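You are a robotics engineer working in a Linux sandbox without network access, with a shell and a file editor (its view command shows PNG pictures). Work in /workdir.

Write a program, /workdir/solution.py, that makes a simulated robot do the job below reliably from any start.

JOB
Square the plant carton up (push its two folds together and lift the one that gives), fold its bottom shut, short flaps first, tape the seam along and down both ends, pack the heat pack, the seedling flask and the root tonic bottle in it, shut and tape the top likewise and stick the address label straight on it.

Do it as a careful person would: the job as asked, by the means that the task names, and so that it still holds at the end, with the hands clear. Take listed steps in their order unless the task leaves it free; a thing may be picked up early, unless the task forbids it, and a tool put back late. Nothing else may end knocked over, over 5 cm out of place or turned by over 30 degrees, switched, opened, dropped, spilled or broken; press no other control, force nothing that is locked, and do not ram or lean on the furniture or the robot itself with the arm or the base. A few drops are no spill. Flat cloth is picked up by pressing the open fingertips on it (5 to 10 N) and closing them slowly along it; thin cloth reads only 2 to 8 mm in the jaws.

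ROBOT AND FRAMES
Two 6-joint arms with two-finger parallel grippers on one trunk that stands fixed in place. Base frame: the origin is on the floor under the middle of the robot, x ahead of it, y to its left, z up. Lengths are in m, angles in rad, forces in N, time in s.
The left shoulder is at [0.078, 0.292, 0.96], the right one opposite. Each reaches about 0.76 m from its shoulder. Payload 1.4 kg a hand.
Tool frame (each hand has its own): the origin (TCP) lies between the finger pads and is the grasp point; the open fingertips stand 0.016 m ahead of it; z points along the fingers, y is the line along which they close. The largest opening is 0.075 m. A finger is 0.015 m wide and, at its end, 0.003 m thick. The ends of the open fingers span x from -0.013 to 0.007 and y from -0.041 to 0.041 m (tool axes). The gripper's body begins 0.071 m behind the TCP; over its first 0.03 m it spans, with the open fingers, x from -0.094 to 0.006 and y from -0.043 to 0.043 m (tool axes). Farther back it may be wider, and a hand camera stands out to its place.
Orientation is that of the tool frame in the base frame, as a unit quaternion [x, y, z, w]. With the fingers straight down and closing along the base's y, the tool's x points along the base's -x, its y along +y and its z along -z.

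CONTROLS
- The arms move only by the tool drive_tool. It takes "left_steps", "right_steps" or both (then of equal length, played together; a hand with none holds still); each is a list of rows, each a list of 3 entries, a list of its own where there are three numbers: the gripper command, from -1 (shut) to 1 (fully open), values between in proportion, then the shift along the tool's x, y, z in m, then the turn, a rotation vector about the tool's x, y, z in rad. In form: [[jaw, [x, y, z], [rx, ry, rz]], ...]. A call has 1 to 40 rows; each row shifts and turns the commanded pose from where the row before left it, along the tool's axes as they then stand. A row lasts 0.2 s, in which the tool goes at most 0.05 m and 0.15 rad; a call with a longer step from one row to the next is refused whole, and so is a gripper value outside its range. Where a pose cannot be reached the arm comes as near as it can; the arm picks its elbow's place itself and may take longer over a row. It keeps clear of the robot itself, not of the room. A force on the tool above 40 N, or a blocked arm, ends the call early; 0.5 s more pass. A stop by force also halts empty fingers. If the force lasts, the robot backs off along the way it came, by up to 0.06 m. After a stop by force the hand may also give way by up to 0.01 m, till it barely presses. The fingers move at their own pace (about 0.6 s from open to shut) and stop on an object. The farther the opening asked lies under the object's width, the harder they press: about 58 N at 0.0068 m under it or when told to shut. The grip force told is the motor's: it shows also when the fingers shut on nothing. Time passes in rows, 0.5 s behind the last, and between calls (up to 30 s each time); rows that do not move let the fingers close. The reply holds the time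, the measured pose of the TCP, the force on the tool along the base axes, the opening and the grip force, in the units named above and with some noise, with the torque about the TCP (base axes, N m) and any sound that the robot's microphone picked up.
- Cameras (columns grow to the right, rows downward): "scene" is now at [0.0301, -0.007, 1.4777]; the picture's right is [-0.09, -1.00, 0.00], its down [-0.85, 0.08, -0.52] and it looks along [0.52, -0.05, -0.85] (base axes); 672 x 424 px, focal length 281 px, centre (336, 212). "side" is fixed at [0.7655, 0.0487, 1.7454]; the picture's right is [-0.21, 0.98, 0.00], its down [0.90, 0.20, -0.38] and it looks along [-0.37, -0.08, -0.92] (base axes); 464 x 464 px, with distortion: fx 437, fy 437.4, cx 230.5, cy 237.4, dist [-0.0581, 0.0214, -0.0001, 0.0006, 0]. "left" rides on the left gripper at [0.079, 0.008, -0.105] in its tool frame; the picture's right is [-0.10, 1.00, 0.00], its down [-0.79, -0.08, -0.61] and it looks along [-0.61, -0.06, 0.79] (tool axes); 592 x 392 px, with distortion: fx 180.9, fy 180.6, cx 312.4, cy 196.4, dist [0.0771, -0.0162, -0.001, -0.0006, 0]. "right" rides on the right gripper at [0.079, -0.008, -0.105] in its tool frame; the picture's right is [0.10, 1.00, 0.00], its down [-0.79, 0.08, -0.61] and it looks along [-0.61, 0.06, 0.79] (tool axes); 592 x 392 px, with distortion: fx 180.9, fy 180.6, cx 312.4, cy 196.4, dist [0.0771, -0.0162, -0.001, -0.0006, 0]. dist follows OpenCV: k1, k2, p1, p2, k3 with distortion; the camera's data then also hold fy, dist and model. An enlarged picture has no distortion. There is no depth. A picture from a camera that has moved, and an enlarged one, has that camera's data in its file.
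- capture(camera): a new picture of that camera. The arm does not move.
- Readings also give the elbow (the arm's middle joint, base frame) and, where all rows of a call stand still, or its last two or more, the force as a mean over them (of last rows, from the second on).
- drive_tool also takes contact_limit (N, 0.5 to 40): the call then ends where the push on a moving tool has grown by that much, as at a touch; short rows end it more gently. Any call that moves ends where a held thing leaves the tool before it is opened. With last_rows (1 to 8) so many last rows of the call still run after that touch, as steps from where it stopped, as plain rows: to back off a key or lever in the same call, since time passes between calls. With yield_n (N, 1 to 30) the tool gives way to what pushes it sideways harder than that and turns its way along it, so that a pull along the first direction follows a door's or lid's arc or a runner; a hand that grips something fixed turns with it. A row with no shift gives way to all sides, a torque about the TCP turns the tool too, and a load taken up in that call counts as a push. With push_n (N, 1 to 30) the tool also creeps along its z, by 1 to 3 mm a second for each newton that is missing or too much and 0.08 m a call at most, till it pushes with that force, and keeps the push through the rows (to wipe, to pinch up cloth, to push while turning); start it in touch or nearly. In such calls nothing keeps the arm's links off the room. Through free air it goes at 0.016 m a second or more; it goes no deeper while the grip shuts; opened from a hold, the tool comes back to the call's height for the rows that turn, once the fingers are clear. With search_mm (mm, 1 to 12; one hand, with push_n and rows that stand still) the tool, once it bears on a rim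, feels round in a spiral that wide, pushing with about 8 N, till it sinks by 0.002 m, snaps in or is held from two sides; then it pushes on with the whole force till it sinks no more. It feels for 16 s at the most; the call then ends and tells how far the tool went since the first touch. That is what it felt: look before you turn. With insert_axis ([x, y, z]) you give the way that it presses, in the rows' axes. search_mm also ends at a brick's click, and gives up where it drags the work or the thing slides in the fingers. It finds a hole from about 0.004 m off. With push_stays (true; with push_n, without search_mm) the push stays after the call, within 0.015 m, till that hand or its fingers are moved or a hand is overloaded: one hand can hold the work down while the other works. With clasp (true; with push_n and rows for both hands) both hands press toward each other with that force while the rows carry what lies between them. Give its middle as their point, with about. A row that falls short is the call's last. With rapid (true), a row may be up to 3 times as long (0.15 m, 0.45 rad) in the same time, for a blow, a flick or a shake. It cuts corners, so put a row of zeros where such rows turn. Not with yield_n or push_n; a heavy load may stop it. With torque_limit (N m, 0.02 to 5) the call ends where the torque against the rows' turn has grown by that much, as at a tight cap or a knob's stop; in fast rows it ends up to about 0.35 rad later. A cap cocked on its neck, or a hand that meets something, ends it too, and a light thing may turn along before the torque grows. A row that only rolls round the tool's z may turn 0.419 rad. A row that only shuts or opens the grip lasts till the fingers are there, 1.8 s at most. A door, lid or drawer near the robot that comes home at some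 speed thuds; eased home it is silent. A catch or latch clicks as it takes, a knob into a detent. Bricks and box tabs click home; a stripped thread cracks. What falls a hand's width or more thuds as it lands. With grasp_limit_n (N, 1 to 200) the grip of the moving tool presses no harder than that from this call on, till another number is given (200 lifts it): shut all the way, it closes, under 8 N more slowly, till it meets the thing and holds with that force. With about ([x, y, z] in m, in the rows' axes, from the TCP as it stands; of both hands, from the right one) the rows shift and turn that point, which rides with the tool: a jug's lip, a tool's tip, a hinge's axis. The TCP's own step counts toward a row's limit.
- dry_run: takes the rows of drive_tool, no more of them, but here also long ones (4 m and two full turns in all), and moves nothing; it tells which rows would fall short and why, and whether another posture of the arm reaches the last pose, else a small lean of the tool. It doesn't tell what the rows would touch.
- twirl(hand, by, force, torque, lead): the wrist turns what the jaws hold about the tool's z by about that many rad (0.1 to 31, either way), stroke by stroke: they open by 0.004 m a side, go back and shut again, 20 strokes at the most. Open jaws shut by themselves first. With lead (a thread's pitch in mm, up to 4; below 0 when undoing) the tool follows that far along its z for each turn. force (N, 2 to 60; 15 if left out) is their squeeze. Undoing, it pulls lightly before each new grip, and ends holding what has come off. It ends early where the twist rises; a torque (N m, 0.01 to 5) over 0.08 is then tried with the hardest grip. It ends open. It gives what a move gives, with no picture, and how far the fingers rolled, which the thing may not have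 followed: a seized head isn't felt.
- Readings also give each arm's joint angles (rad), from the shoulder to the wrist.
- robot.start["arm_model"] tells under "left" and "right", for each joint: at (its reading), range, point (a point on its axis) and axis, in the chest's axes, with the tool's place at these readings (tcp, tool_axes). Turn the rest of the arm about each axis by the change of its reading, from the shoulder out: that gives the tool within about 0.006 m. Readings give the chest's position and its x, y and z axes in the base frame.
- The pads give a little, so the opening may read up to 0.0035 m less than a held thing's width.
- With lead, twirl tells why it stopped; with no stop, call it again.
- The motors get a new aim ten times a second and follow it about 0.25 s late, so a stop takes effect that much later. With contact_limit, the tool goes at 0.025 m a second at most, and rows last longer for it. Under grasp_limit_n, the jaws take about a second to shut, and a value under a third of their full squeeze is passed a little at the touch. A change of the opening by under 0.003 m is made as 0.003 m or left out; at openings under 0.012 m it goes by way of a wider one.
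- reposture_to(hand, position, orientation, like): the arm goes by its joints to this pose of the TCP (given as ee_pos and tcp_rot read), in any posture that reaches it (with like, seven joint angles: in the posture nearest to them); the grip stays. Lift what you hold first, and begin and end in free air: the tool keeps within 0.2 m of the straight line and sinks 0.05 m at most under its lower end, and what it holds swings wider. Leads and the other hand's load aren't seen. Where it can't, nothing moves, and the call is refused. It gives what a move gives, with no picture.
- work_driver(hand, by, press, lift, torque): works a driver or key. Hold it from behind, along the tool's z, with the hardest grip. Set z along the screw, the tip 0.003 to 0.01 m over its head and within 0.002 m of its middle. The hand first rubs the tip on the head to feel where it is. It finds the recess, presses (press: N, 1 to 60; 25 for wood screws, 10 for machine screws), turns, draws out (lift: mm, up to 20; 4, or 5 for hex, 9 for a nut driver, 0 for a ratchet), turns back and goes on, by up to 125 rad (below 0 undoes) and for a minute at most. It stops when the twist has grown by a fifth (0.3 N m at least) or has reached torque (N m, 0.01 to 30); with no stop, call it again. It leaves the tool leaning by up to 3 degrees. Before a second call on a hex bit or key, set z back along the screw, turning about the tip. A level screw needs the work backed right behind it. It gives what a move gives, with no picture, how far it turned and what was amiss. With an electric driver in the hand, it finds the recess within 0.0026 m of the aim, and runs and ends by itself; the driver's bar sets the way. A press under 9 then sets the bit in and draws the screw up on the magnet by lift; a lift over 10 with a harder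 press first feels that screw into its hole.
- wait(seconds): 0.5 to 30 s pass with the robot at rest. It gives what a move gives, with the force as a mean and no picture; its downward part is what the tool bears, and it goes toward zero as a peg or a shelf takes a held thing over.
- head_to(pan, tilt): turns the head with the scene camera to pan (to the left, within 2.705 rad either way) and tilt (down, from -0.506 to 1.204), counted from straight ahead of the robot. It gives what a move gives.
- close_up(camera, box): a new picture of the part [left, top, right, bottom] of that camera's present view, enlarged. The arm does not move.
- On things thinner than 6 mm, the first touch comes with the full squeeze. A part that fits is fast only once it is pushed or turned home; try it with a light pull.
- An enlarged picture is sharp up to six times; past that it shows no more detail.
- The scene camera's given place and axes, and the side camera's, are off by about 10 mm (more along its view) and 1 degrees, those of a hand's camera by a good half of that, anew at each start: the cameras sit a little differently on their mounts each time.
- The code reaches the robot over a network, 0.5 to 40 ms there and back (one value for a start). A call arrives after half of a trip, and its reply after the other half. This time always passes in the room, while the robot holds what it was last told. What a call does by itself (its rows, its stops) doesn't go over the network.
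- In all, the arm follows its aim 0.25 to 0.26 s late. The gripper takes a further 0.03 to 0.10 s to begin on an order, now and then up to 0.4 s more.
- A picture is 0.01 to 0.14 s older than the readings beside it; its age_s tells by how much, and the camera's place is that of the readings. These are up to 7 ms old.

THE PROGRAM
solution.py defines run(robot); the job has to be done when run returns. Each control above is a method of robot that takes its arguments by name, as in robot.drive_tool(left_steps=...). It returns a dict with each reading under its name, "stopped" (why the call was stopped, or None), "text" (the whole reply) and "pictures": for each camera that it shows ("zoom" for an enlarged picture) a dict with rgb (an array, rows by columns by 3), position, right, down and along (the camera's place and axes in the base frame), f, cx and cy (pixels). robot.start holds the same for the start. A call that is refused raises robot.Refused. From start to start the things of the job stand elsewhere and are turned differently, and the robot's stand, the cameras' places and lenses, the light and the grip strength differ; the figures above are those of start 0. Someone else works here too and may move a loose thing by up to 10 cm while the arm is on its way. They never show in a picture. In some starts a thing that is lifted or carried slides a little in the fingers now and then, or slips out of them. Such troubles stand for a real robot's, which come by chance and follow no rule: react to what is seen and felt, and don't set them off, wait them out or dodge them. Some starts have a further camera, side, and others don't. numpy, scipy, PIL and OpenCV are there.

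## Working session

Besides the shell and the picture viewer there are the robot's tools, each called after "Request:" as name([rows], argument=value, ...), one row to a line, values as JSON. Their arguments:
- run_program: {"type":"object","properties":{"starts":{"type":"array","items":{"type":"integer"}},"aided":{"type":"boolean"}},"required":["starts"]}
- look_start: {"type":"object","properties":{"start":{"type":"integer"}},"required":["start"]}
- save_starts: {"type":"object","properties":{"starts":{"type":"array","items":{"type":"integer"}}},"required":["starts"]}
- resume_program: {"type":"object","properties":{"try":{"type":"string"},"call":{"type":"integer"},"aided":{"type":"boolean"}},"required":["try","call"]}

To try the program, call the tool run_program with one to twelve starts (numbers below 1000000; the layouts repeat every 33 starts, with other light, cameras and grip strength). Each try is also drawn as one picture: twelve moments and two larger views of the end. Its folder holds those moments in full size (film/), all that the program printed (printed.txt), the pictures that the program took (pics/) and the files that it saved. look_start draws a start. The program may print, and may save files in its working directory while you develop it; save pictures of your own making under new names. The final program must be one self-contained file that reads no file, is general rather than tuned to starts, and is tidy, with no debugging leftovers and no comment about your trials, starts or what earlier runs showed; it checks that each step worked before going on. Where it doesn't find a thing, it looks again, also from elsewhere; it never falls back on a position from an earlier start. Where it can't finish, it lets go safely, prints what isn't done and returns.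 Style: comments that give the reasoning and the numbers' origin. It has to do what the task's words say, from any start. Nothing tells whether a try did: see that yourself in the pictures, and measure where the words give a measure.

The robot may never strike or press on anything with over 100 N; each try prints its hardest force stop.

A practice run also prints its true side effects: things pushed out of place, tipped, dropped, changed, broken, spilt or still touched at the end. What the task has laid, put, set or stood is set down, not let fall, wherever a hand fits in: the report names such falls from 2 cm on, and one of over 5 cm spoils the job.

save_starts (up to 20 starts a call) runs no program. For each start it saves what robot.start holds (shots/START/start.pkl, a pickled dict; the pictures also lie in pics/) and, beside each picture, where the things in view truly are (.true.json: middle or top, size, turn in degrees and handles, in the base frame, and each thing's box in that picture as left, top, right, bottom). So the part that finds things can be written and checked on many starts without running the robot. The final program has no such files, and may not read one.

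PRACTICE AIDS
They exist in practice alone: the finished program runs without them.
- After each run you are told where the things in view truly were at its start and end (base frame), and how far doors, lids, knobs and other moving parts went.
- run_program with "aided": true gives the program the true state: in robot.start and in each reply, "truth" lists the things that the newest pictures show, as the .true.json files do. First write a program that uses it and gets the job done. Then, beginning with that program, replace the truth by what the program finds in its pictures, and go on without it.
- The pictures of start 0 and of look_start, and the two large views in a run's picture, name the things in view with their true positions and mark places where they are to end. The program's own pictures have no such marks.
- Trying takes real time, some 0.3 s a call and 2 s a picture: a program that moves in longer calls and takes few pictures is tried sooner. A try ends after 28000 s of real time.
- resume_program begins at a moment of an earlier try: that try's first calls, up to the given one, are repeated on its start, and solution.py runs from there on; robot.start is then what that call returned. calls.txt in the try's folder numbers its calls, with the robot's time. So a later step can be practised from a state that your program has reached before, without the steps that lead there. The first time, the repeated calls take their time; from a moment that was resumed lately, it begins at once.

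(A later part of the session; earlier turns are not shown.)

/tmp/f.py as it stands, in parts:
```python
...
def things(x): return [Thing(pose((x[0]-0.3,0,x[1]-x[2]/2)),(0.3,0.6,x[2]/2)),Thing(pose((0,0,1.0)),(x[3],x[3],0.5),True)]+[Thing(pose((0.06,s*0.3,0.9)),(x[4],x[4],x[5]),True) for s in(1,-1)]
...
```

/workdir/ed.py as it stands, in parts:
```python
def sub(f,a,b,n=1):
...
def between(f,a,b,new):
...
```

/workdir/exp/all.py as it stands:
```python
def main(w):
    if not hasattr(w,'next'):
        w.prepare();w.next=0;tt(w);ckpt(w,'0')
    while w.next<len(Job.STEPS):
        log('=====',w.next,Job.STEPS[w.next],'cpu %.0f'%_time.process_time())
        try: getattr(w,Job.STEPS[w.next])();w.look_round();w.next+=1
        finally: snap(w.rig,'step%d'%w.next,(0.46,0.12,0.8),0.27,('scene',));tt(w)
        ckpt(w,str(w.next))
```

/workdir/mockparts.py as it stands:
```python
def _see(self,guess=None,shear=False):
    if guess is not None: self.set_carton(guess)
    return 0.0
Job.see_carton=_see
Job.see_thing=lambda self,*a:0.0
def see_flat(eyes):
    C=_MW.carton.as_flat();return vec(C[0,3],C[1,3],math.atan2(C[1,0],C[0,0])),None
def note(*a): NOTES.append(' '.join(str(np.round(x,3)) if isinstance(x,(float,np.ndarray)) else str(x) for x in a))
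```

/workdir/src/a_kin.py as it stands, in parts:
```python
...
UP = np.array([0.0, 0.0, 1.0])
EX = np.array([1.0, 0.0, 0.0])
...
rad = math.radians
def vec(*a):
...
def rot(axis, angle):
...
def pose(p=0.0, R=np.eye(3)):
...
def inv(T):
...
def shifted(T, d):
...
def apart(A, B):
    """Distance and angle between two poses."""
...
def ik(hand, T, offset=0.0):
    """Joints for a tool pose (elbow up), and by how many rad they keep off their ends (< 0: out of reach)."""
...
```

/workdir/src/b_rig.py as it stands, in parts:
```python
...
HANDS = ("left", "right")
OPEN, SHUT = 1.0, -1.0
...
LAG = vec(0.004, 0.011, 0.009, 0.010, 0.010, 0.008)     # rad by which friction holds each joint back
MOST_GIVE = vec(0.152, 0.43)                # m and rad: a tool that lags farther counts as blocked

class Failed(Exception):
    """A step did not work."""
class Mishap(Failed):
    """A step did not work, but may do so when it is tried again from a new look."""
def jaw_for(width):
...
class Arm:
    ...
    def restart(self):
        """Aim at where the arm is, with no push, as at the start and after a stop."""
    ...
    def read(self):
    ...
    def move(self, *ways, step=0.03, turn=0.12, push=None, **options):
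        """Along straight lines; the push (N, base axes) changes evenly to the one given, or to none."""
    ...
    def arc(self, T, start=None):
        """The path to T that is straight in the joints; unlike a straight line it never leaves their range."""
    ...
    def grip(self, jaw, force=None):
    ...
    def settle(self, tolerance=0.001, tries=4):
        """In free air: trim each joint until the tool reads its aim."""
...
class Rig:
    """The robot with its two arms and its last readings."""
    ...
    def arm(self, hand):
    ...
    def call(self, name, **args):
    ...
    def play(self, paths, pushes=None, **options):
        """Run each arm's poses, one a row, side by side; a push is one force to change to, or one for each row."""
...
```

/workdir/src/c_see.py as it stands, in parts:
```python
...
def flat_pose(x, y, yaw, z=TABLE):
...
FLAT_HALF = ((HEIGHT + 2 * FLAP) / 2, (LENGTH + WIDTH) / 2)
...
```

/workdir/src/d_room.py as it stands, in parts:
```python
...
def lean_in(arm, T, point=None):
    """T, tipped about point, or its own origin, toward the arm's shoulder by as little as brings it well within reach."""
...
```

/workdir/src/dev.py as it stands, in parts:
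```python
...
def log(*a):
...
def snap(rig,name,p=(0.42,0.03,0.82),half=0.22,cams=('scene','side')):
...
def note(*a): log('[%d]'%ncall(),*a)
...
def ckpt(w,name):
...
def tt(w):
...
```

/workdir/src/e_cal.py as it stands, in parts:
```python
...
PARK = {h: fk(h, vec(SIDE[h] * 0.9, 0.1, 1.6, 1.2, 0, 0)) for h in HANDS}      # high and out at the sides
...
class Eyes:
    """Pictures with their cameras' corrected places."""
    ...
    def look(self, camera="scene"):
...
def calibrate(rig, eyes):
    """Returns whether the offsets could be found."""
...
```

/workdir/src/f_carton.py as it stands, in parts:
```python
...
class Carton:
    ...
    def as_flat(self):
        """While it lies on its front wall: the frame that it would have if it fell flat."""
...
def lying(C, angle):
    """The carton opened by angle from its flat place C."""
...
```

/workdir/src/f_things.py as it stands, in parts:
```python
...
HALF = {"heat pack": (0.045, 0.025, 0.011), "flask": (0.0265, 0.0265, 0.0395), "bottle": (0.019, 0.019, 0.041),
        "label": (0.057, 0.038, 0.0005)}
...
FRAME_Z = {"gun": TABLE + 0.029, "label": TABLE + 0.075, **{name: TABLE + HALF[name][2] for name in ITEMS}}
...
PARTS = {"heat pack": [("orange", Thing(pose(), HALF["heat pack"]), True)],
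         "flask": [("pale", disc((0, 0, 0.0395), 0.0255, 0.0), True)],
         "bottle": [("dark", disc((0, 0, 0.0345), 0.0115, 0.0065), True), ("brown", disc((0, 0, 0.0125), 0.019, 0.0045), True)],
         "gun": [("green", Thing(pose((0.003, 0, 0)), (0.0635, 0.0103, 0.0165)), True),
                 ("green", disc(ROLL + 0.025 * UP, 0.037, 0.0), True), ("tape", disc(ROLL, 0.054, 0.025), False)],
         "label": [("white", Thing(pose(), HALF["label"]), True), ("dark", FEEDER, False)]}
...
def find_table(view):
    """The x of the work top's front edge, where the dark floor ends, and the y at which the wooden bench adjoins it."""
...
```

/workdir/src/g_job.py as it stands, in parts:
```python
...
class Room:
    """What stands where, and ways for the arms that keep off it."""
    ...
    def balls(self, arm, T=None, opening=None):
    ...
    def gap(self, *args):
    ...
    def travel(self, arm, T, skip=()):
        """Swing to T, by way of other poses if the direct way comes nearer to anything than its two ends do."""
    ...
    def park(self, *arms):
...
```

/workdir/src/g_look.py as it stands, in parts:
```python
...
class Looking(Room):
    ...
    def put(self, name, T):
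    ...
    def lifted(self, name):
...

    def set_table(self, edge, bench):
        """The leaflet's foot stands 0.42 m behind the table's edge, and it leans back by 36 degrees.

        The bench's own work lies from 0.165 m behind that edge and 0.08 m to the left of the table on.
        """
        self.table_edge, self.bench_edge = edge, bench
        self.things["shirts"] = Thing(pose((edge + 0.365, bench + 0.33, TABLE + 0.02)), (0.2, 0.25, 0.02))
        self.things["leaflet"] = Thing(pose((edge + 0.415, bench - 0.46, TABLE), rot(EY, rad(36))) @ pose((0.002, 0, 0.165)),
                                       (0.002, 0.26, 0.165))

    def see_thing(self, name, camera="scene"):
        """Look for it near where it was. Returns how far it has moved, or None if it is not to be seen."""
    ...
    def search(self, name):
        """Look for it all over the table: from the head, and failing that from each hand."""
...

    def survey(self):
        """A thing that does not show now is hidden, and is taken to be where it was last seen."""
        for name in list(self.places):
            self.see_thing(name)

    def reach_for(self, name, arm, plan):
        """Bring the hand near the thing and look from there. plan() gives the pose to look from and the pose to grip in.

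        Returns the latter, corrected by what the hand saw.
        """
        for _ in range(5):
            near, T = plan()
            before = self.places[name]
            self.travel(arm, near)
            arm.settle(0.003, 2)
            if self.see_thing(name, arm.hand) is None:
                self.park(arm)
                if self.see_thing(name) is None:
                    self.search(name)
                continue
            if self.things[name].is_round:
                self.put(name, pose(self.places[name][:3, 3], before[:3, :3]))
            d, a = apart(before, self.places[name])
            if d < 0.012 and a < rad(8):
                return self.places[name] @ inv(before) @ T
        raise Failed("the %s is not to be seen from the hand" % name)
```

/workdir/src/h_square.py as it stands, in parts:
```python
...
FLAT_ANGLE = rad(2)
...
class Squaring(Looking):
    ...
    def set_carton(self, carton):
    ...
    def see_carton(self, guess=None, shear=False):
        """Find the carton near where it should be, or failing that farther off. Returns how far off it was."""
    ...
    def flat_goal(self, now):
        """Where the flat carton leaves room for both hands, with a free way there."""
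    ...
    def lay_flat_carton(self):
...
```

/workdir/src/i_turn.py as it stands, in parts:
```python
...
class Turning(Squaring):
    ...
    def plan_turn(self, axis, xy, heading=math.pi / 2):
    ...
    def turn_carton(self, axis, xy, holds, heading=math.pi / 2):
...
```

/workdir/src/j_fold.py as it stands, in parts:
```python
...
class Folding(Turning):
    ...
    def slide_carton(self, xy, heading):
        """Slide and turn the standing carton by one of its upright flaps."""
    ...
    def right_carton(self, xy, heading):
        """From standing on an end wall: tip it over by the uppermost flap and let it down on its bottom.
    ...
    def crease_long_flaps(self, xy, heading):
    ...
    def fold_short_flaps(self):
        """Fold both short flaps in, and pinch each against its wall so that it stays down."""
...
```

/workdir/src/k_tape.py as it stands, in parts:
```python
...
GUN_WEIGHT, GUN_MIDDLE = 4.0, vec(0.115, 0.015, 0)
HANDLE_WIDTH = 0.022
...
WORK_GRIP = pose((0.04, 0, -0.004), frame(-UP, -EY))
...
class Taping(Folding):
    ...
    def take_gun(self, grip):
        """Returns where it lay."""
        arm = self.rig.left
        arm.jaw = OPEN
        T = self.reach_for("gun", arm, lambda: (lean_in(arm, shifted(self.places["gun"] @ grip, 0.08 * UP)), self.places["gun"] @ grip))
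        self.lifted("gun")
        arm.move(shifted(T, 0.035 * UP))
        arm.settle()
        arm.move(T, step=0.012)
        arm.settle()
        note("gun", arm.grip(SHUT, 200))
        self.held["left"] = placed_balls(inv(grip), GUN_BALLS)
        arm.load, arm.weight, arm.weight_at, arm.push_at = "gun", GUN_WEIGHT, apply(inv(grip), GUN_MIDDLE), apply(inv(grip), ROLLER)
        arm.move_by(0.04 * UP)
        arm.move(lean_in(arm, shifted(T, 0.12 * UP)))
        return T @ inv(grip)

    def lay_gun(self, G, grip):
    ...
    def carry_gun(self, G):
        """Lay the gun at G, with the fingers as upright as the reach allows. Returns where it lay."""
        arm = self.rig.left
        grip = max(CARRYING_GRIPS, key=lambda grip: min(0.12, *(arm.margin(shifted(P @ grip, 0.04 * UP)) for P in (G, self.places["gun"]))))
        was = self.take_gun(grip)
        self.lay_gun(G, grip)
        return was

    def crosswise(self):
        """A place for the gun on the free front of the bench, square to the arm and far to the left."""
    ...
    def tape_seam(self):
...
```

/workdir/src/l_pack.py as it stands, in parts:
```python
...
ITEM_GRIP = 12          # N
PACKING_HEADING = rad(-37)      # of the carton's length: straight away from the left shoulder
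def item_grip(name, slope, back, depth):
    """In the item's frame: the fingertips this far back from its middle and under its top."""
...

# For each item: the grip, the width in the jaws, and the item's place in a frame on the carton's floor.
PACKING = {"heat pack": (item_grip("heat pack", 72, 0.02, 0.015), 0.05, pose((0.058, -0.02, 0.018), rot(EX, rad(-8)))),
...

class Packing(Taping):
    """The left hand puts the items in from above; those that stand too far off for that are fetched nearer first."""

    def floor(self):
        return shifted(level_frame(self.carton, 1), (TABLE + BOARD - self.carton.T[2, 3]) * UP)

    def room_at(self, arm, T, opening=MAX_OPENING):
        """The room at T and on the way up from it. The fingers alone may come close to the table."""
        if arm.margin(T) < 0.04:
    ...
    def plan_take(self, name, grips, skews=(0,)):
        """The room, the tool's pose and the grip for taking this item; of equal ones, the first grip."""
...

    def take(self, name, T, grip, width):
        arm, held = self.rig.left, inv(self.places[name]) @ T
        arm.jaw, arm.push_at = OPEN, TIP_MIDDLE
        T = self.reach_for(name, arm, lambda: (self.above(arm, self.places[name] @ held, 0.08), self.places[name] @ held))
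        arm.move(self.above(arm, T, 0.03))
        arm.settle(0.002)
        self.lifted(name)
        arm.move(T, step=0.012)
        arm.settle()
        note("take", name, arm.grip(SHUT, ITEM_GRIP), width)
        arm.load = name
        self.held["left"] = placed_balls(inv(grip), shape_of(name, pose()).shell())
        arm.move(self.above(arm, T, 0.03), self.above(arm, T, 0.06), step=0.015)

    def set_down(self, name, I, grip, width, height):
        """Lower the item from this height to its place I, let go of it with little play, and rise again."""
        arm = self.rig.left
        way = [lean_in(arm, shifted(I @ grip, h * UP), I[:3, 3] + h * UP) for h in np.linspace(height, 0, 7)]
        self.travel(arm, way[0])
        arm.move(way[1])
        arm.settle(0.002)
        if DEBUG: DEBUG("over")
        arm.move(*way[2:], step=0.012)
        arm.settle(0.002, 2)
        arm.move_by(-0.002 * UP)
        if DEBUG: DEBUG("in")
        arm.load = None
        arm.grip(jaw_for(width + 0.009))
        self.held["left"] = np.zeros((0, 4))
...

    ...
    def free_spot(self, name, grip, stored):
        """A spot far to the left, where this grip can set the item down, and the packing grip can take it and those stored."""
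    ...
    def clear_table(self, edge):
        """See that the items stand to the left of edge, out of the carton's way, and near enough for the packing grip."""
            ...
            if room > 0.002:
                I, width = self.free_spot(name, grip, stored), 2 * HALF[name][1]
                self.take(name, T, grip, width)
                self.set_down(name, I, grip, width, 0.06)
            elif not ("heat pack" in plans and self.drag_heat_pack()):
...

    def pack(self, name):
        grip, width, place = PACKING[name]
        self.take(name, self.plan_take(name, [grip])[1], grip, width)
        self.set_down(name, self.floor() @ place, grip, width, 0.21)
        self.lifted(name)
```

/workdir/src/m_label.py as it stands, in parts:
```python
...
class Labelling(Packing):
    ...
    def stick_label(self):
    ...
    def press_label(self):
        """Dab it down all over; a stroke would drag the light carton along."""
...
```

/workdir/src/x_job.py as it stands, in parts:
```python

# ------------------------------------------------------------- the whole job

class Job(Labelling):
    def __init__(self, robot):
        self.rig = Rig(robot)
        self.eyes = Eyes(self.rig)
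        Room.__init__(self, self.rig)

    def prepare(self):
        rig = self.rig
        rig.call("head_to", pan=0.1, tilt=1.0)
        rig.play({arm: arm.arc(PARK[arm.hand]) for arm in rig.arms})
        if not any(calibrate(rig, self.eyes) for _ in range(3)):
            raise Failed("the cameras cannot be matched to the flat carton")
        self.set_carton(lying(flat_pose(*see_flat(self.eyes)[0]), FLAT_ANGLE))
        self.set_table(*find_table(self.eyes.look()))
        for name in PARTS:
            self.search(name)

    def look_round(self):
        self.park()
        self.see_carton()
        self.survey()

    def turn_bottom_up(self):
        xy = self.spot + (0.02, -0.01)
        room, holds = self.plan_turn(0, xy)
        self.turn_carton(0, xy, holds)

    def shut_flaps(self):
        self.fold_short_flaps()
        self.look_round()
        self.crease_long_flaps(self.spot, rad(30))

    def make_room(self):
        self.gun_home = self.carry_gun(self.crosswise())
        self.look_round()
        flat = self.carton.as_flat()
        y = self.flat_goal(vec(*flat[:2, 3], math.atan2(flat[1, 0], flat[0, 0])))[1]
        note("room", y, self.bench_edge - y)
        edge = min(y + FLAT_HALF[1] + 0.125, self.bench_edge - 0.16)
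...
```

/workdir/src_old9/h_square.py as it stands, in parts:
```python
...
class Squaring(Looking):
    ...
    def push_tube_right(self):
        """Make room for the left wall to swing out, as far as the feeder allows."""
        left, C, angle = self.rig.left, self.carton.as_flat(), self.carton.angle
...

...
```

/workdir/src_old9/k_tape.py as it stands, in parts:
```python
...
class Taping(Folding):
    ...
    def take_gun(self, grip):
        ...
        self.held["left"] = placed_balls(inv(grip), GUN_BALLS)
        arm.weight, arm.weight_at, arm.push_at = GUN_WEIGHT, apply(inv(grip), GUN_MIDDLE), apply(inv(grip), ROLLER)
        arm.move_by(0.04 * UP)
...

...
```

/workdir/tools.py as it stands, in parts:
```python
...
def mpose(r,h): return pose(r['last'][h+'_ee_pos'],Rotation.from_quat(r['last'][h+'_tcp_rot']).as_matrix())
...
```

```bash
cd /workdir && cat > exp/b1.py <<'EOF'
exec(open('tools.py').read())
import glob,pickle
rows=[]
for d in sorted(glob.glob('runs/*')):
    if int(d[5:8])<17: continue
    try: R=pickle.load(open(d+'/rec.pkl','rb'))
    except Exception as e: continue
    for r in R:
        if r['name']!='drive_tool' or 'told' not in r: continue
        st=r['r']['stopped']
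        for hand in HANDS:
            steps=r['args'].get(hand+'_steps')
            if not steps: continue
            n=len(steps)
            m=re.match(r"stopped in row (\d+) \((left|right)",st or '')
            if st and not (m and m[2]==hand and 'block' in st): continue
            T=r['told'][hand];Ts=[]
            for s in steps[:int(m[1]) if st else n]:
                T=T@pose(s[1],Rotation.from_rotvec(s[2]).as_matrix());Ts.append(T)
            M=pose(r['r'][hand+'_ee_pos'],Rotation.from_quat(r['r'][hand+'_tcp_rot']).as_matrix())
            if st:
                M=pose(r['last'][hand+'_ee_pos'],Rotation.from_quat(r['last'][hand+'_tcp_rot']).as_matrix())
            dd,a=apart(T,M)
            if dd>0.115 or st:
                dq=ik(hand,T)[0]-ik(hand,M)[0]
                rows.append((bool(st),dd,a,d[5:],r['n'],hand,n,dq.round(2),st and st[:90]))
for r in sorted([r for r in rows if r[0]],key=lambda r:r[1]): print('%d %.3f %.2f'%r[:3],*r[3:])
ok=[r for r in rows if not r[0]]
print(len(ok))
for r in sorted(ok,key=lambda r:-r[1])[:8]: print('%d %.3f %.2f'%r[:3],*r[3:])
print()
for r in sorted(ok,key=lambda r:-np.abs(r[7]).max())[:8]: print('%d %.3f %.2f'%r[:3],*r[3:])
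print()
for r in sorted(ok,key=lambda r:-r[2])[:8]: print('%d %.3f %.2f'%r[:3],*r[3:])
EOF
python3 exp/b1.py
```

```text
1 0.134 0.48 069_start17 306 right 1 [-0.    0.14  0.05  0.27 -0.16 -0.01] stopped in row 1 (right hand): the arm was blocked (hand on something outside); the comman
1 0.157 0.53 071_start17 329 right 4 [-0.01  0.12  0.12  0.24 -0.2   0.01] stopped in row 2 (right hand): the arm was blocked (hand on something outside); the comman
1 0.163 0.47 086_start20 212 right 4 [ 0.02  0.16  0.1   0.21 -0.04 -0.  ] stopped in row 4 (right hand): the arm was blocked (hand on something outside); the comman
1 0.209 0.71 069_start17 296 right 6 [-0.01  0.17  0.14  0.35 -0.25 -0.01] stopped in row 6 (right hand): the arm was blocked (hand on something outside); the comman
1 0.265 0.94 069_start17 303 right 6 [-0.01  0.2   0.25  0.4  -0.3   0.06] stopped in row 6 (right hand): the arm was blocked (hand on something outside); the comman
1 0.268 0.94 069_start17 302 right 6 [-0.01  0.21  0.25  0.4  -0.3   0.04] stopped in row 6 (right hand): the arm was blocked (hand on something outside); the comman
1 0.270 0.94 069_start17 301 right 6 [-0.01  0.21  0.26  0.39 -0.31  0.05] stopped in row 6 (right hand): the arm was blocked (hand on something outside); the comman
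1 0.272 0.94 069_start17 299 right 6 [-0.02  0.22  0.24  0.39 -0.31  0.05] stopped in row 6 (right hand): the arm was blocked (hand on something outside); the comman
1 0.275 0.94 069_start17 298 right 6 [-0.02  0.21  0.26  0.39 -0.3   0.05] stopped in row 6 (right hand): the arm was blocked (hand on something outside); the comman
1 0.277 0.93 069_start17 297 right 7 [-0.02  0.21  0.28  0.37 -0.3   0.05] stopped in row 7 (right hand): the arm was blocked (hand on something outside); the comman
1 0.295 0.93 027_start17 127 left 8 [ 0.27  0.03  0.28  0.54 -0.15  0.24] stopped in row 8 (left hand): the arm was blocked; the commanded pose is now the measured 
1 0.320 1.05 027_start17 125 left 5 [ 0.    0.17  0.26  0.63 -0.    0.  ] stopped in row 5 (left hand): the arm was blocked; the commanded pose is now the measured 
760
0 0.691 3.10 084_start17 341 left 31 [-0.51  0.49 -1.73 -2.55 -1.53 -1.23] None
0 0.670 1.44 029_start17 58 right 27 [-1.79  0.59 -1.38  0.79 -0.08 -0.39] None
0 0.666 2.98 082_start17 778 right 28 [-1.43  0.81  0.2  -0.44  0.16  2.  ] None
0 0.664 3.10 084_start17 617 left 31 [-0.34  0.5  -1.72 -3.36 -1.38  4.26] None
0 0.662 1.44 029_start17 62 right 27 [ 1.08  0.95 -0.95 -0.05 -0.03 -0.4 ] None
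0 0.628 2.68 026_start17 85 left 31 [ 0.61  1.32 -0.07  0.36 -1.02  3.39] None
0 0.628 1.43 062_start17 193 right 26 [-1.74  0.79 -1.38  0.57 -0.16 -0.38] None
0 0.626 2.60 078_start17 654 right 24 [ 1.09  0.36 -1.39 -4.21  0.78 -3.07] None

0 0.439 1.26 083_start28 5 left 15 [-0.25  1.14 -2.08 -0.04  0.39  4.88] None
0 0.429 1.13 038_start17 195 left 14 [-0.18  1.03 -1.33 -0.6  -0.27  4.64] None
0 0.472 1.09 039_start17 140 left 15 [-0.15  0.84 -1.07 -0.91 -0.34  4.56] None
0 0.468 1.09 039_start17 160 left 15 [-0.16  0.84 -1.08 -0.88 -0.33  4.56] None
0 0.468 1.09 039_start17 180 left 15 [-0.15  0.85 -1.09 -0.88 -0.32  4.56] None
0 0.576 1.05 038_start17 196 right 21 [ 0.26  0.58 -0.91 -1.18  0.14 -4.51] None
0 0.178 1.74 077_start17 604 left 16 [-0.14  0.39  0.49 -0.9  -0.26  4.42] None
0 0.597 2.49 071_start17 332 right 24 [ 1.19  0.35 -1.28 -4.39  1.02 -3.06] None

0 0.610 3.14 074_start17 407 left 29 [-1.52  0.49 -1.37  0.69 -0.2   1.62] None
0 0.494 3.14 046_start17 150 right 32 [ 0.18  1.6  -2.22  1.82 -1.17  2.74] None
0 0.495 3.14 047_start17 150 right 32 [ 0.17  1.6  -2.22  1.81 -1.17  2.75] None
0 0.466 3.13 056_start17 149 left 32 [-0.15  1.46 -2.29  2.07  1.08 -2.72] None
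0 0.471 3.13 079_start17 689 left 32 [-0.44  0.72 -1.69 -3.76 -1.45  4.13] None
0 0.467 3.13 078_start17 690 left 32 [-0.44  0.71 -1.69 -3.75 -1.45  4.12] None
0 0.613 3.12 084_start17 385 left 29 [-1.51  0.52 -1.36  0.62 -0.2   1.61] None
0 0.507 3.10 076_start17 474 left 29 [-1.6   0.34 -0.47  0.1   0.09  1.61] None
```

```bash
cd /workdir && python3 - <<'EOF'
s=open('exp/b1.py').read()
s=s.replace("            dd,a=apart(T,M)\n","            if int(d[5:8])<85 and not st: T=r['told'][hand]\n            if int(d[5:8])<85 and st: continue\n            dd,a=apart(T,M)\n")
open('exp/b1.py','w').write(s)
EOF
python3 exp/b1.py; python3 - <<'EOF'
import pickle,glob
R=pickle.load(open('/workdir/runs/086_start20/rec.pkl','rb'))
for r in R[209:213]:
    print(r['n'],r['name'],{k:(v if k[-5:]!='steps' else [[round(x,3) for x in s[1]+s[2]] for s in v]) for k,v in r['args'].items()},r['r']['right_ee_pos'],r['r']['right_contact_force'],r['r']['stopped'])
print(R[211]['r']['text'])
EOF
```

```text
1 0.163 0.47 086_start20 212 right 4 [ 0.02  0.16  0.1   0.21 -0.04 -0.  ] stopped in row 4 (right hand): the arm was blocked (hand on something outside); the comman
21
0 0.499 0.93 085_start17 1 right 17 [-1.11  0.95 -1.37  0.3   0.27 -0.14] None
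0 0.308 0.94 085_start17 2 left 10 [-0.79  0.3  -0.33  0.22 -0.18  0.13] None
0 0.243 0.67 084_start17 289 left 40 [-0.47  0.6  -0.18 -0.26 -0.12  0.36] None
0 0.242 0.67 065_start17 288 left 40 [-0.47  0.59 -0.19 -0.23 -0.11  0.36] None
0 0.239 0.67 072_start17 281 left 40 [-0.46  0.59 -0.17 -0.25 -0.12  0.35] None
0 0.225 0.56 084_start17 565 left 40 [-0.34  0.72 -0.04 -0.72 -0.22  0.12] None
0 0.218 0.59 032_start17 62 left 26 [-0.52  0.31  0.04 -0.37  0.26  0.1 ] None
0 0.214 0.51 077_start17 633 left 40 [-0.28  0.74 -0.05 -0.7  -0.22  0.06] None

0 0.499 0.93 085_start17 1 right 17 [-1.11  0.95 -1.37  0.3   0.27 -0.14] None
0 0.308 0.94 085_start17 2 left 10 [-0.79  0.3  -0.33  0.22 -0.18  0.13] None
0 0.161 0.78 030_start17 62 left 40 [ 0.21  0.77 -0.68  0.51  0.19  0.14] None
0 0.214 0.51 077_start17 633 left 40 [-0.28  0.74 -0.05 -0.7  -0.22  0.06] None
0 0.213 0.50 078_start17 633 left 40 [-0.28  0.74 -0.06 -0.68 -0.22  0.06] None
0 0.225 0.56 084_start17 565 left 40 [-0.34  0.72 -0.04 -0.72 -0.22  0.12] None
0 0.243 0.67 084_start17 289 left 40 [-0.47  0.6  -0.18 -0.26 -0.12  0.36] None
0 0.242 0.67 065_start17 288 left 40 [-0.47  0.59 -0.19 -0.23 -0.11  0.36] None

0 0.308 0.94 085_start17 2 left 10 [-0.79  0.3  -0.33  0.22 -0.18  0.13] None
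0 0.499 0.93 085_start17 1 right 17 [-1.11  0.95 -1.37  0.3   0.27 -0.14] None
0 0.161 0.78 030_start17 62 left 40 [ 0.21  0.77 -0.68  0.51  0.19  0.14] None
0 0.243 0.67 084_start17 289 left 40 [-0.47  0.6  -0.18 -0.26 -0.12  0.36] None
0 0.242 0.67 065_start17 288 left 40 [-0.47  0.59 -0.19 -0.23 -0.11  0.36] None
0 0.239 0.67 072_start17 281 left 40 [-0.46  0.59 -0.17 -0.25 -0.12  0.35] None
0 0.218 0.59 032_start17 62 left 26 [-0.52  0.31  0.04 -0.37  0.26  0.1 ] None
0 0.225 0.56 084_start17 565 left 40 [-0.34  0.72 -0.04 -0.72 -0.22  0.12] NoneTraceback (most recent call last):
  File "<stdin>", line 4, in <module>
KeyError: 'right_ee_pos'
```

```bash
cd /workdir && cat > exp/b1.py <<'EOF'
exec(open('tools.py').read())
for d in ('runs/084_start17','runs/086_start20'):
    R=pickle.load(open(d+'/rec.pkl','rb'));last={}
    for r in R:
        if 'left_ee_pos' not in r['last']: continue
        if r['name']=='drive_tool': continue
        for h in HANDS:
            dd,a=apart(r['told'][h],mpose(r,h))
            if dd>0.1: print(d[5:8],r['n'],r['name'],h,'%.3f %.2f'%(dd,a))
    for r,r2 in zip(R,R[1:]):
        if r['name']!='drive_tool' or r2['name']!='drive_tool': continue
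        for h in HANDS:
            dd,a=min((apart(x['told'][h],mpose(r,h)) for x in (r,r2)),key=lambda v:v[0]) if d[5:8]=='084' else apart(r2['told'][h],mpose(r,h))
            if dd>0.11 and abs(last.get(h,0)-dd)>0.003: print(d[5:8],r['n'],h,'%.3f %.2f'%(dd,a),r['r'][h+'_contact_force']);last[h]=dd
EOF
python3 exp/b1.py
```

```text
084 286 wait right 0.113 0.35
084 562 wait right 0.110 0.32
084 86 right 0.144 0.42 [-0.5, -1.5, 23.8]
084 289 left 0.243 0.67 [4.2, 0.4, -1.9]
084 565 left 0.225 0.56 [4.3, -1.2, -3.0]
```

```bash
cd /workdir && cat ed.py && python3 - <<'EOF'
from ed import *
sub('src/b_rig.py','MOST_GIVE = vec(0.152, 0.43)                # m and rad: a tool that lags farther counts as blocked',
 'MOST_GIVE = vec(0.135, 0.39)                # m and rad: a tool that lags by 0.15 m or 0.45 rad counts as blocked')
between('src/g_look.py','    def survey(self):','        raise Failed("the %s is not to be seen from the hand" % name)','''    def survey(self):
        """A thing that does not show now is hidden, and is taken to be where it was last seen.

        The head sees the bench too much from the side; what lies there is left to the hand's camera.
        """
        for name, T in list(self.places.items()):
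            if T[1, 3] < self.bench_edge:
                self.see_thing(name)

    def see_from_afar(self, name, arm):
        """For a thing that does not show from near, as in the hand's own shadow."""
        if name != "gun" and self.see_thing(name) is not None:
            return
        self.travel(arm, lean_in(arm, shifted(arm.aim, 0.1 * UP)))
        if self.see_thing(name, arm.hand) is None:
            self.park(arm)
            if self.see_thing(name) is None:
                self.search(name)

    def reach_for(self, name, arm, plan):
        """Bring the hand near the thing and look from there. plan() gives the pose to look from and the pose to grip in.

        Returns the latter, corrected by what was seen.
        """
        for _ in range(5):
            near, T = plan()
            before = self.places[name]
            self.travel(arm, near)
            arm.settle(0.003, 2)
            if self.see_thing(name, arm.hand) is None:
                self.see_from_afar(name, arm)
            if self.things[name].is_round:
                self.put(name, pose(self.places[name][:3, 3], before[:3, :3]))
            d, a = apart(before, self.places[name])
            if d < 0.012 and a < rad(8):
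                if apart(arm.aim, near)[0] > 0.01:
                    self.travel(arm, near)
                return self.places[name] @ inv(before) @ T
            if d > 0.03:
                raise Mishap("the %s has been moved" % name)
''')
EOF
sed -n '/def reach_for/,$p' src/g_look.py | tail -8; ./lg 84 17 '=====' 20 100; ./lg 84 17 'take\|gun\|pinch [0-9.]*$' 30 100;  ./lg 86 20 'take\|] gun' 30 100
```

```text
def sub(f,a,b,n=1):
    f='/workdir/src/'+f if '/' not in f else f
    s=open(f).read();assert a in s,(f,a);open(f,'w').write(s.replace(a,b) if n==0 else s.replace(a,b,n))
def between(f,a,b,new):
    f='/workdir/src/'+f if '/' not in f else f
    s=open(f).read();i=s.index(a);j=s.index(b,i) if b else len(s);open(f,'w').write(s[:i]+new+s[j:])
            d, a = apart(before, self.places[name])
            if d < 0.012 and a < rad(8):
                if apart(arm.aim, near)[0] > 0.01:
                    self.travel(arm, near)
                return self.places[name] @ inv(before) @ T
            if d > 0.03:
                raise Mishap("the %s has been moved" % name)
        raise Failed("the %s is not to be seen from the hand" % name)
===== 0 square_up
===== 1 turn_bottom_up
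===== 2 shut_flaps
===== 3 tape_bottom
===== 4 turn_on_end
===== 5 turn_upright
===== 6 pack_all
===== 7 slide_back
===== 8 shut_flaps
===== 9 tape
===== 10 return_gun
===== 11 label
```

```bash
cd /workdir && python3 - <<'EOF'
from ed import *
open('src/x_job.py','w').write('''

# ------------------------------------------------------------- the whole job

class Job(Labelling):
    def __init__(self, robot):
        self.rig = Rig(robot)
        self.eyes = Eyes(self.rig)
        Room.__init__(self, self.rig)
        self.gun_home = None

    def prepare(self):
        rig = self.rig
        rig.call("head_to", pan=0.1, tilt=1.0)
        rig.play({arm: arm.arc(PARK[arm.hand]) for arm in rig.arms})
        if not any(calibrate(rig, self.eyes) for _ in range(3)):
            raise Failed("the cameras cannot be matched to the flat carton")
        self.set_carton(lying(flat_pose(*see_flat(self.eyes)[0]), FLAT_ANGLE))
        self.set_table(*find_table(self.eyes.look()))
        for name in PARTS:
            self.search(name)

    def look_round(self):
        self.park()
        self.see_carton()
        self.survey()

    def draw_back(self, arm):
        """Take the push off, let go of the carton and rise clear of it."""
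        arm.restart()
        if arm.load and arm.opening() < 0.006:
            self.lost(arm)
        if apart(arm.aim, PARK[arm.hand])[0] < 0.03:
            return
        arm.move(arm.aim)
        if arm.load is None:
            arm.grip(max(arm.jaw, jaw_for(arm.opening() + 0.012)))
            arm.move(lean_in(arm, arm.aim @ pose((0, 0, -0.035))), step=0.012)
        for _ in range(10):
            if min(t.gap(self.balls(arm)) for t in self.things.values()) > 0.02:
                break
            arm.move(lean_in(arm, shifted(arm.aim, 0.025 * UP)))

    def recover(self):
        """After a mishap: draw the hands back, put down what is held, and look at everything again."""
        for arm in self.rig.arms:
            self.draw_back(arm)
        self.park(self.rig.right)
        if self.rig.left.load == "gun":
            self.lay_gun(*self.taken)
        elif self.rig.left.load:
            self.set_down(self.rig.left.load, *self.taken, 0.06)
        self.look_round()

    def do(self, step):
        """Every step starts from what is seen, so after a mishap it can simply be begun again."""
        mishap = None
        for _ in range(6):
            try:
                if mishap:
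                    self.recover()
                step()
                self.look_round()
                return
            except (Mishap, self.rig.robot.Refused) as error:
                mishap = error
                note("MISHAP", str(error)[:150])
                if DEBUG: DEBUG("mishap")
        raise Failed(str(mishap))

    def turn_bottom_up(self):
        xy = self.spot + (0.02, -0.01)
        room, holds = self.plan_turn(0, xy)
        self.turn_carton(0, xy, holds)

    def shut_flaps(self):
        self.fold_short_flaps()
        self.look_round()
        self.crease_long_flaps(self.spot, rad(30))

    def ready_gun(self):
        self.carry_gun(self.crosswise())

    def make_room(self):
        flat = self.carton.as_flat()
        y = self.flat_goal(vec(*flat[:2, 3], math.atan2(flat[1, 0], flat[0, 0])))[1]
        note("room", y, self.bench_edge - y)
        edge = min(y + FLAT_HALF[1] + 0.125, self.bench_edge - 0.16)
        if not self.clear_table(edge):
            self.lay_flat_carton()
            if not self.clear_table(edge):
                raise Failed("an item cannot be reached")

    def tape(self):
        self.take_gun(WORK_GRIP)
        self.tape_seam()
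        self.lay_gun(*self.taken)

    def turn_on_end(self):
        xy = self.spot + (0.04, -0.01)
        room, holds = self.plan_turn(1, xy)
        self.turn_carton(1, xy, holds)

    def turn_upright(self):
        self.right_carton(self.spot, PACKING_HEADING)

    def pack_all(self):
        for name in PACKING:
            if name in self.places:
                self.clear_table(0.0)
                self.pack(name)

    def slide_back(self):
        self.slide_carton(self.spot + (0.02, -0.01), math.pi / 2)

    def return_gun(self):
        self.carry_gun(self.gun_home)

    def label(self):
        self.stick_label()
        self.press_label()

    spot = vec(0.46, 0.01)
    STEPS = "ready_gun make_room square_up turn_bottom_up shut_flaps tape turn_on_end turn_upright pack_all slide_back shut_flaps tape return_gun label".split()
''')
sub('src/g_look.py','''    def set_table(self''','''    def lost(self, arm):
        """What the hand held has slipped out of it."""
        name, (place, grip), arm.load, arm.weight = arm.load, self.taken, None, 0.0
        self.held[arm.hand] = np.zeros((0, 4))
        T = arm.aim @ inv(grip)
        self.put(name, flat_pose(*T[:2, 3], math.atan2(T[1, 0], T[0, 0]), FRAME_Z[name]))

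    def set_table(self''')
sub('src/k_tape.py','''        """Returns where it lay."""
''','')
sub('src/k_tape.py','''        self.lifted("gun")
        arm.move(shifted(T, 0.035 * UP))''','''        arm.move(shifted(T, 0.035 * UP))''')
sub('src/k_tape.py','''        note("gun", arm.grip(SHUT, 200))
''','''        self.pick_up(arm, "gun", grip, HANDLE_WIDTH, 200)
        if self.gun_home is None:
            self.gun_home = self.taken[0]
''')
sub('src/k_tape.py','arm.load, arm.weight, arm.weight_at, arm.push_at = "gun", GUN_WEIGHT,','arm.weight, arm.weight_at, arm.push_at = GUN_WEIGHT,')
sub('src/k_tape.py','''        return T @ inv(grip)
''','')
sub('src/k_tape.py','''Returns where it lay."""''','"""')
sub('src/k_tape.py','allows. """','allows."""')
sub('src/k_tape.py','''        was = self.take_gun(grip)
        self.lay_gun(G, grip)
        return was
''','''        self.take_gun(grip)
        self.lay_gun(G, grip)
''')
sub('src/g_look.py','''    def lost(self''','''    def pick_up(self, arm, name, grip, width, force):
        """Shut the jaws, which stand round the thing with this grip, and see that they meet its width."""
        opening = arm.grip(SHUT, force)
        note("pick", name, opening, width)
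        if not -0.006 < opening - width < 0.005:
            raise Mishap("the jaws missed the %s" % name)
        arm.load, self.taken = name, (self.places[name], grip)
        self.lifted(name)

    def lost(self''')
sub('src/l_pack.py','''    def take(self, name, T, grip, width):''','''    def take(self, name, T, grip):''')
sub('src/l_pack.py','''        self.lifted(name)
        arm.move(T, step=0.012)
        arm.settle()
        note("take", name, arm.grip(SHUT, ITEM_GRIP), width)
        arm.load = name
''','''        arm.move(T, step=0.012)
        arm.settle()
        self.pick_up(arm, name, grip, width_at(name, grip), ITEM_GRIP)
''')
sub('src/l_pack.py','def set_down(self, name, I, grip, width, height):','def set_down(self, name, I, grip, height):')
sub('src/l_pack.py','''        arm.load = None
        arm.grip(jaw_for(width + 0.009))''','''        arm.load = None
        arm.grip(jaw_for(arm.opening() + 0.011))''')
sub('src/l_pack.py','''                I, width = self.free_spot(name, grip, stored), 2 * HALF[name][1]
                self.take(name, T, grip, width)
                self.set_down(name, I, grip, width, 0.06)''','''                I = self.free_spot(name, grip, stored)
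                self.take(name, T, grip)
                self.set_down(name, I, grip, 0.06)''')
sub('src/l_pack.py','''        grip, width, place = PACKING[name]
        self.take(name, self.plan_take(name, [grip])[1], grip, width)
        self.set_down(name, self.floor() @ place, grip, width, 0.21)''','''        grip, place = PACKING[name]
        self.take(name, self.plan_take(name, [grip])[1], grip)
        self.set_down(name, self.floor() @ place, grip, 0.21)''')
between('src/l_pack.py','# For each item: the grip','class Packing','''def width_at(name, grip):
    """The item's width in this grip: the bottle is narrower at its cap."""
    return 0.023 if name == "bottle" and grip is PACKING[name][0] else 2 * HALF[name][1]


# For each item: the grip, and the item's place in a frame on the carton's floor.
PACKING = {"heat pack": (item_grip("heat pack", 72, 0.02, 0.015), pose((0.058, -0.02, 0.018), rot(EX, rad(-8)))),
           "flask": (item_grip("flask", 93, 0, 0.016), pose((-0.002, 0.038, 0.040), rot(UP, rad(-90)))),
           "bottle": (item_grip("bottle", 90, 0, 0.013), pose((-0.011, -0.04, 0.043), rot(UP, rad(90))))}


''')
open('exp/all.py','w').write('''def main(w):
    global DEBUG
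    DEBUG=lambda tag: (snap(w.rig,tag,(0.46,0.15,0.8),0.3,('scene',)),tt(w)) if tag=='mishap' else None
    if not hasattr(w,'next'):
        w.prepare();w.next=0;tt(w);ckpt(w,'0')
    while w.next<min(len(Job.STEPS),LAST):
        log('=====',w.next,Job.STEPS[w.next],'cpu %.0f'%_time.process_time())
        try: w.do(getattr(w,Job.STEPS[w.next]));w.next+=1
        finally: snap(w.rig,'step%d'%w.next,(0.46,0.12,0.8),0.27,('scene',));tt(w)
        ckpt(w,str(w.next))
LAST=99
''')
sub('./mk',"d=glob.glob('runs/%03d_*'%int(sys.argv[2]))[0];b=open(d+'/ck_%s.pkl'%sys.argv[3],'rb').read()","d=glob.glob('runs/%03d_start%s'%(int(sys.argv[2]),sys.argv[4] if len(sys.argv)>4 else '*'))[0];b=open(d+'/ck_%s.pkl'%sys.argv[3],'rb').read()")
EOF
grep -h "take\|\] gun" runs/086_*/log.txt | cut -c1-60 | head -20; cat mj | head -40; cat src/f_things.py | head -60
```

```text
[77] gun 0.0218
[122] take flask 0.0525 0.053
[147] take bottle 0.0365 0.038
[171] take heat pack 0.0496 0.05
[81] gun 0.0218
[105] take bottle 0.0366 0.038
    self.take(name, T, grip, width)
  File "solution.py", line 2117, in take
[77] gun 0.0217
[107] take bottle 0.0363 0.038
    self.take(name, T, grip, width)
  File "solution.py", line 2117, in take
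[79] gun 0.0218
    self.take(name, T, grip, width)
  File "solution.py", line 2117, in take
#!/usr/bin/env python3
"""./mj [-v] [-sN] starts... : the job (its first N steps) on the mock"""
import os
os.environ['OMP_NUM_THREADS']='1'
import sys,time
exec(open('/workdir/tools.py').read())
cv2.setNumThreads(1)
V='-v' in sys.argv;N=next((int(a[2:]) for a in sys.argv if a.startswith('-s')),99)
K=next((a[2:].split(',') for a in sys.argv if a.startswith('-k')),[])
def one(s):
    w=mock(s);t0=time.time();out=[];im=None
    for n,step in enumerate(Job.STEPS[:N]):
        WARN.clear();NOTES.clear();err=''
        try: getattr(w,step)();w.look_round()
        except Failed as e: err=' FAILED '+str(e)+' @'+'>'.join(f.name for f in traceback.extract_tb(e.__traceback__)[1:])
        except Exception as e: err=' EXC '+traceback.format_exc()[-300:]
        for k in list(WARN):
            if k[0].startswith('pin_lower') and 'told' in k[1] and WARN[k]>-0.008 or k[1].endswith('told far') and WARN[k]>-0.16 or k[1]=='told arms' and WARN[k]>0.02: del WARN[k]
        ks=[x for x in NOTES if x.split()[0] in K]
        if WARN or err or V or ks: out.append('   %s: %s%s %s'%(step,warns(),err,' | '.join(ks))+(''.join('\n        '+x for x in NOTES if not x.startswith('steer')) if V else ''))
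        if n<2: im=draw(w,str(s))
        if err: break
    return '%d (%.0fs)'%(s,time.time()-t0)+'\n'.join(out),im
if __name__=='__main__':
    from multiprocessing import Pool
    S=[int(a) for a in sys.argv[1:] if a[0]!='-'] or range(33);ims=[]
    for s in S: layout(s)
    with Pool(2) as p:
        for r,im in p.imap(one,S): print(r,flush=True);ims.append(im)
    tile(ims,5,330)


# ------------------------------------------------------------ the other things
# Each is known by a few parts of one colour, given in its own frame; sizes and colours were measured in
# enlarged pictures. The gun's frame lies in its handle: x toward the roller, y toward the side of the roll.

HALF = {"heat pack": (0.045, 0.025, 0.011), "flask": (0.0265, 0.0265, 0.0395), "bottle": (0.019, 0.019, 0.041),
        "label": (0.057, 0.038, 0.0005)}
ITEMS = ("flask", "bottle", "heat pack")
ROLL = vec(0.130, 0.027, 0)
FRAME_Z = {"gun": TABLE + 0.029, "label": TABLE + 0.075, **{name: TABLE + HALF[name][2] for name in ITEMS}}
FEEDER = Thing(pose((0.026, 0, -0.0375)), (0.059, 0.06, 0.0375))        # in the label's frame, whose -x end overhangs


def disc(middle, radius, half_height):
    return Thing(pose(middle), (radius, radius, half_height), True)


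# (colour, shape, whether its outline is sharp enough to measure by)
PARTS = {"heat pack": [("orange", Thing(pose(), HALF["heat pack"]), True)],
         "flask": [("pale", disc((0, 0, 0.0395), 0.0255, 0.0), True)],
         "bottle": [("dark", disc((0, 0, 0.0345), 0.0115, 0.0065), True), ("brown", disc((0, 0, 0.0125), 0.019, 0.0045), True)],
         "gun": [("green", Thing(pose((0.003, 0, 0)), (0.0635, 0.0103, 0.0165)), True),
                 ("green", disc(ROLL + 0.025 * UP, 0.037, 0.0), True), ("tape", disc(ROLL, 0.054, 0.025), False)],
         "label": [("white", Thing(pose(), HALF["label"]), True), ("dark", FEEDER, False)]}
YAWS = {"heat pack": np.arange(0, 180, 7.5), "flask": [0], "bottle": [0], "gun": np.arange(-75, 76, 3), "label": np.arange(-75, 76, 5)}


def shape_of(name, T):
    """A box or cylinder round the whole thing."""
    if name == "gun":
        return Thing(T @ pose((0.0945, 0.018, 0)), (0.154, 0.063, 0.029))
    return Thing(T, HALF[name], name in ("flask", "bottle"))


def ramp(value, off, on):
    return np.clip((value - off) / (on - off), 0, 1)


def colour_maps(view, grid):
    """How well each pixel fits each colour, with the work top, as seen at these points, for a grey of value 1."""
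    rgb = blur(view.rgb.astype(np.float32), 0.7) + 1
    seen = view.sample(rgb, grid).reshape(-1, 3)
    seen = seen[seen.min(1) > 0.72 * seen.max(1) + 0.5]
    if len(seen) < 30:
        seen = rgb.reshape(-1, 3)
    rgb = rgb / np.median(seen[seen[:, 1] >= 0.55 * np.percentile(seen[:, 1], 70)], 0)
    h, s, v = cv2.split(cv2.cvtColor(rgb, cv2.COLOR_RGB2HSV))
    return {"orange": ramp(h, 29.5, 26.5) * ramp(s, 0.5, 0.7) * ramp(v, 0.35, 0.5),
            "white": ramp(rgb.min(2), 0.95, 1.35),
            "pale": np.log(np.clip(rgb.min(2), 0.7, 2.5)) * 2,
            "dark": ramp(v, 0.8, 0.55) * ramp(s * v, 0.16, 0.08),
            "brown": ramp(h, 34, 27) * ramp(s * v, 0.07, 0.14) * ramp(v, 0.95, 0.7),
            "green": ramp(np.abs(h - 140), 45, 25) * ramp(s, 0.1, 0.22),
            "tape": ramp(np.abs(h - 29), 12, 7) * ramp(s, 0.5, 0.6)}


def likely_places(view, maps, name, region, yaws, count, cell=0.003, rim=0.009):
    """Places (x, y, turn) at which the parts show their colours and the rims round them do not, the best first."""
    n = math.ceil((max(np.linalg.norm(part.T[:2, 3]) + np.linalg.norm(part.half) for _, part, _ in PARTS[name]) + rim) / cell)
```

```bash
cd /workdir && ./mj -s3 28 17 2>&1 | tail; ./mk exp/all.py
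```

```text
28 (0s)   ready_gun: take_gun left gun -0.027; pick_up left gun -0.027 FAILED the jaws missed the gun @ready_gun>carry_gun>take_gun>pick_up 
17 (0s)   ready_gun: take_gun left gun -0.027; pick_up left gun -0.027 FAILED the jaws missed the gun @ready_gun>carry_gun>take_gun>pick_up 
```

```bash
cd /workdir && sed -n '/^def mock/,/^def cached/p' tools.py | head -90; grep -n "^class\|^def " tools.py | tail -22
```

```text
def mock(start=None,w=None):
    Rig.play=_mockplay;Rig.call=lambda *a,**k:None
    if w is None:
        w=Job.__new__(Job);rig=Rig.__new__(Rig);rig.reply={}
        for h in HANDS: rig.reply.update({h+'_ee_pos':PARK[h][:3,3],h+'_tcp_rot':Rotation.from_matrix(PARK[h][:3,:3]).as_quat(),h+'_opening':0.075})
        rig.left,rig.right=rig.arms=[Arm(rig,h) for h in HANDS];w.rig=rig;w.eyes=None;Room.__init__(w,rig)
        P,e,b,flat=layout(start);w.set_table(e,b)
        for k,T in P.items(): w.put(k,T)
        w.set_carton(lying(flat_pose(*flat),FLAT_ANGLE))
    w.rig.job=w;w.rig.rows=0
    exec(open('/workdir/mockparts.py').read(),globals())
    globals()['_MW']=w;NOTES.clear();WARN.clear();return w
def draw(w,title='',S=400,extra=()):
    im=np.full((int(0.72*S),int(1.2*S),3),255,np.uint8)
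    def uv(p): p=np.atleast_2d(p);return np.column_stack([(0.72-p[:,1])*S,(0.86-p[:,0])*S]).astype(np.int32)
    for x in (0.4,0.6,0.8): cv2.line(im,tuple(uv((x,0.8))[0]),tuple(uv((x,-0.8))[0]),(225,225,225))
    for y in (-0.2,0,0.2,0.4): cv2.line(im,tuple(uv((0,y))[0]),tuple(uv((1,y))[0]),(225,225,225))
    cv2.polylines(im,[uv([(w.table_edge,-0.6),(w.table_edge,w.bench_edge),(w.table_edge-0.105,w.bench_edge),(w.table_edge-0.105,0.8)])],False,(0,0,0))
    cv2.polylines(im,[uv([(w.table_edge+0.165,0.8),(w.table_edge+0.165,w.bench_edge+0.08),(0.9,w.bench_edge+0.08)])],False,(0,150,150))
    cv2.polylines(im,[uv([(w.table_edge+0.415,w.bench_edge-0.72),(w.table_edge+0.415,w.bench_edge-0.2)])],False,(150,150,0))
    col={'flask':(120,120,255),'bottle':(90,40,0),'heat pack':(255,120,0),'feeder':(60,60,60),'label':(200,0,200),'carton':(210,170,110)}
    for k,t in list(w.things.items())+list(extra):
        if k=='carton': cv2.fillConvexPoly(im,cv2.convexHull(uv(w.carton.plates().reshape(-1,3))),col[k])
        elif k in col: cv2.fillConvexPoly(im,cv2.convexHull(uv(t.rim())),col[k]) if k not in('label',) else cv2.polylines(im,[cv2.convexHull(uv(t.rim()))],True,col[k])
    if 'gun' in w.places:
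        for b in placed_balls(w.places['gun'],GUN_BALLS): cv2.circle(im,tuple(uv(b)[0]),int(b[3]*S),(0,150,0),-1)
    cv2.putText(im,title,(4,22),0,0.8,(255,0,0),2);cv2.rectangle(im,(0,0),im.shape[1::-1],(0,0,0));return im
def cached(s,n,fresh=False):
30:def truth0(start):
35:def true_flat(start):
39:class _W: pass
40:def loadck(n,name,start=None):
46:def recview(w,r):
49:def planeview(v,M,a0,a1,b0,b1,z,res=0.00025,grid=0.01,lab=2):
60:def things0(start):
65:def job0(start):
70:def offline(n,name,start=None):
75:def _warn(kind,v):
78:def _setreply(rig):
82:def _mockplay(self,paths,pushes=None,**o):
105:def warns():
109:def why(w,arm,way,cartons,op):
118:def views(n,start):
123:def tile(ims,cols,W,f='/tmp/a.png'):
127:def layout(start):
138:def mock(start=None,w=None):
150:def draw(w,title='',S=400,extra=()):
165:def cached(s,n,fresh=False):
171:def pmap(f,S=range(33)):
175:def runviews(n,start):
```

```bash
cd /workdir && sed -n '75,104p' tools.py; cat mockparts.py
```

```text
def _warn(kind,v):
    fn=[f for f in traceback.extract_stack() if '/src/' in f.filename and '/b_rig' not in f.filename and '/g_job' not in f.filename]
    k=(fn[-1].name+':%d'%fn[-1].lineno if fn else '?',kind);WARN[k]=min(WARN.get(k,9),v)
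def _setreply(rig):
    for a in rig.arms:
        T=fk(a.hand,a.solve(a.aim)[0]);rig.reply[a.hand+'_ee_pos']=T[:3,3];rig.reply[a.hand+'_tcp_rot']=Rotation.from_matrix(T[:3,:3]).as_quat()
        rig.reply[a.hand+'_opening']=max((a.jaw+1)/2*MAX_OPENING,getattr(a,'holds',0));rig.reply[a.hand+'_contact_force']=[0,0,0]
def _mockplay(self,paths,pushes=None,**o):
    w=self.job;n=max(len(p) for p in paths.values())
    for i in range(n):
        for a,p in paths.items():
            f=(pushes or {}).get(a);f=np.zeros(3) if f is None else np.asarray(f,float)
            a.push=f[i] if f.ndim==2 else a.push+(f-a.push)/(n-i)
            a.told=a.command(p[min(i,len(p)-1)],a.push)
        T={a:body_balls(a.hand,a.told,(a.jaw+1)/2*MAX_OPENING) for a in self.arms};g=balls_gap(*T.values())
        if g<0.03: _warn('told arms',g)
        for a in paths:
            if own_gap(T[a])<0.01: _warn(a.hand+' told own',own_gap(T[a]))
            if ik(a.hand,a.told)[1]<0.01: _warn(a.hand+' told margin',ik(a.hand,a.told)[1])
            if apart(a.told,a.aim)[0]>0.12: _warn(a.hand+' told far',-apart(a.told,a.aim)[0])
        _setreply(self);B={a:w.balls(a) for a in self.arms}
        g=balls_gap(*B.values())
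        if g<-0.004: _warn('arms',g)
        for a in paths:
            if a.margin(a.aim)<0.03: _warn(a.hand+' margin',a.margin(a.aim))
            if own_gap(B[a])<0.02: _warn(a.hand+' own',own_gap(B[a]))
            for k,t in w.things.items():
                if k!='carton' and t.gap(B[a])<0.003: _warn(a.hand+' '+k,t.gap(B[a]))
    self.rows+=n+3
    return None
def _see(self,guess=None,shear=False):
    if guess is not None: self.set_carton(guess)
    return 0.0
Job.see_carton=_see
Job.see_thing=lambda self,*a:0.0
def see_flat(eyes):
    C=_MW.carton.as_flat();return vec(C[0,3],C[1,3],math.atan2(C[1,0],C[0,0])),None
def note(*a): NOTES.append(' '.join(str(np.round(x,3)) if isinstance(x,(float,np.ndarray)) else str(x) for x in a))
```

```bash
cd /workdir && cat >> mockparts.py <<'EOF'
def _pick(self,arm,name,grip,width,force):
    arm.jaw=SHUT;arm.load,self.taken=name,(self.places[name],grip);self.lifted(name)
Job.pick_up=_pick
Job.gun_home=None
EOF
./mj -s3 28 17 2>&1 | tail; ./mk exp/all.py
```

```text
28 (8s)   ready_gun: take_gun left gun -0.027 
   make_room: drag_heat_pack left heat pack -0.004 
   square_up: bend_walls left own 0.020 
17 (7s)   ready_gun: take_gun left gun -0.027 
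   make_room: take left leaflet -0.001 
   square_up: overbend left own 0.019; bend_walls left own 0.018 
```

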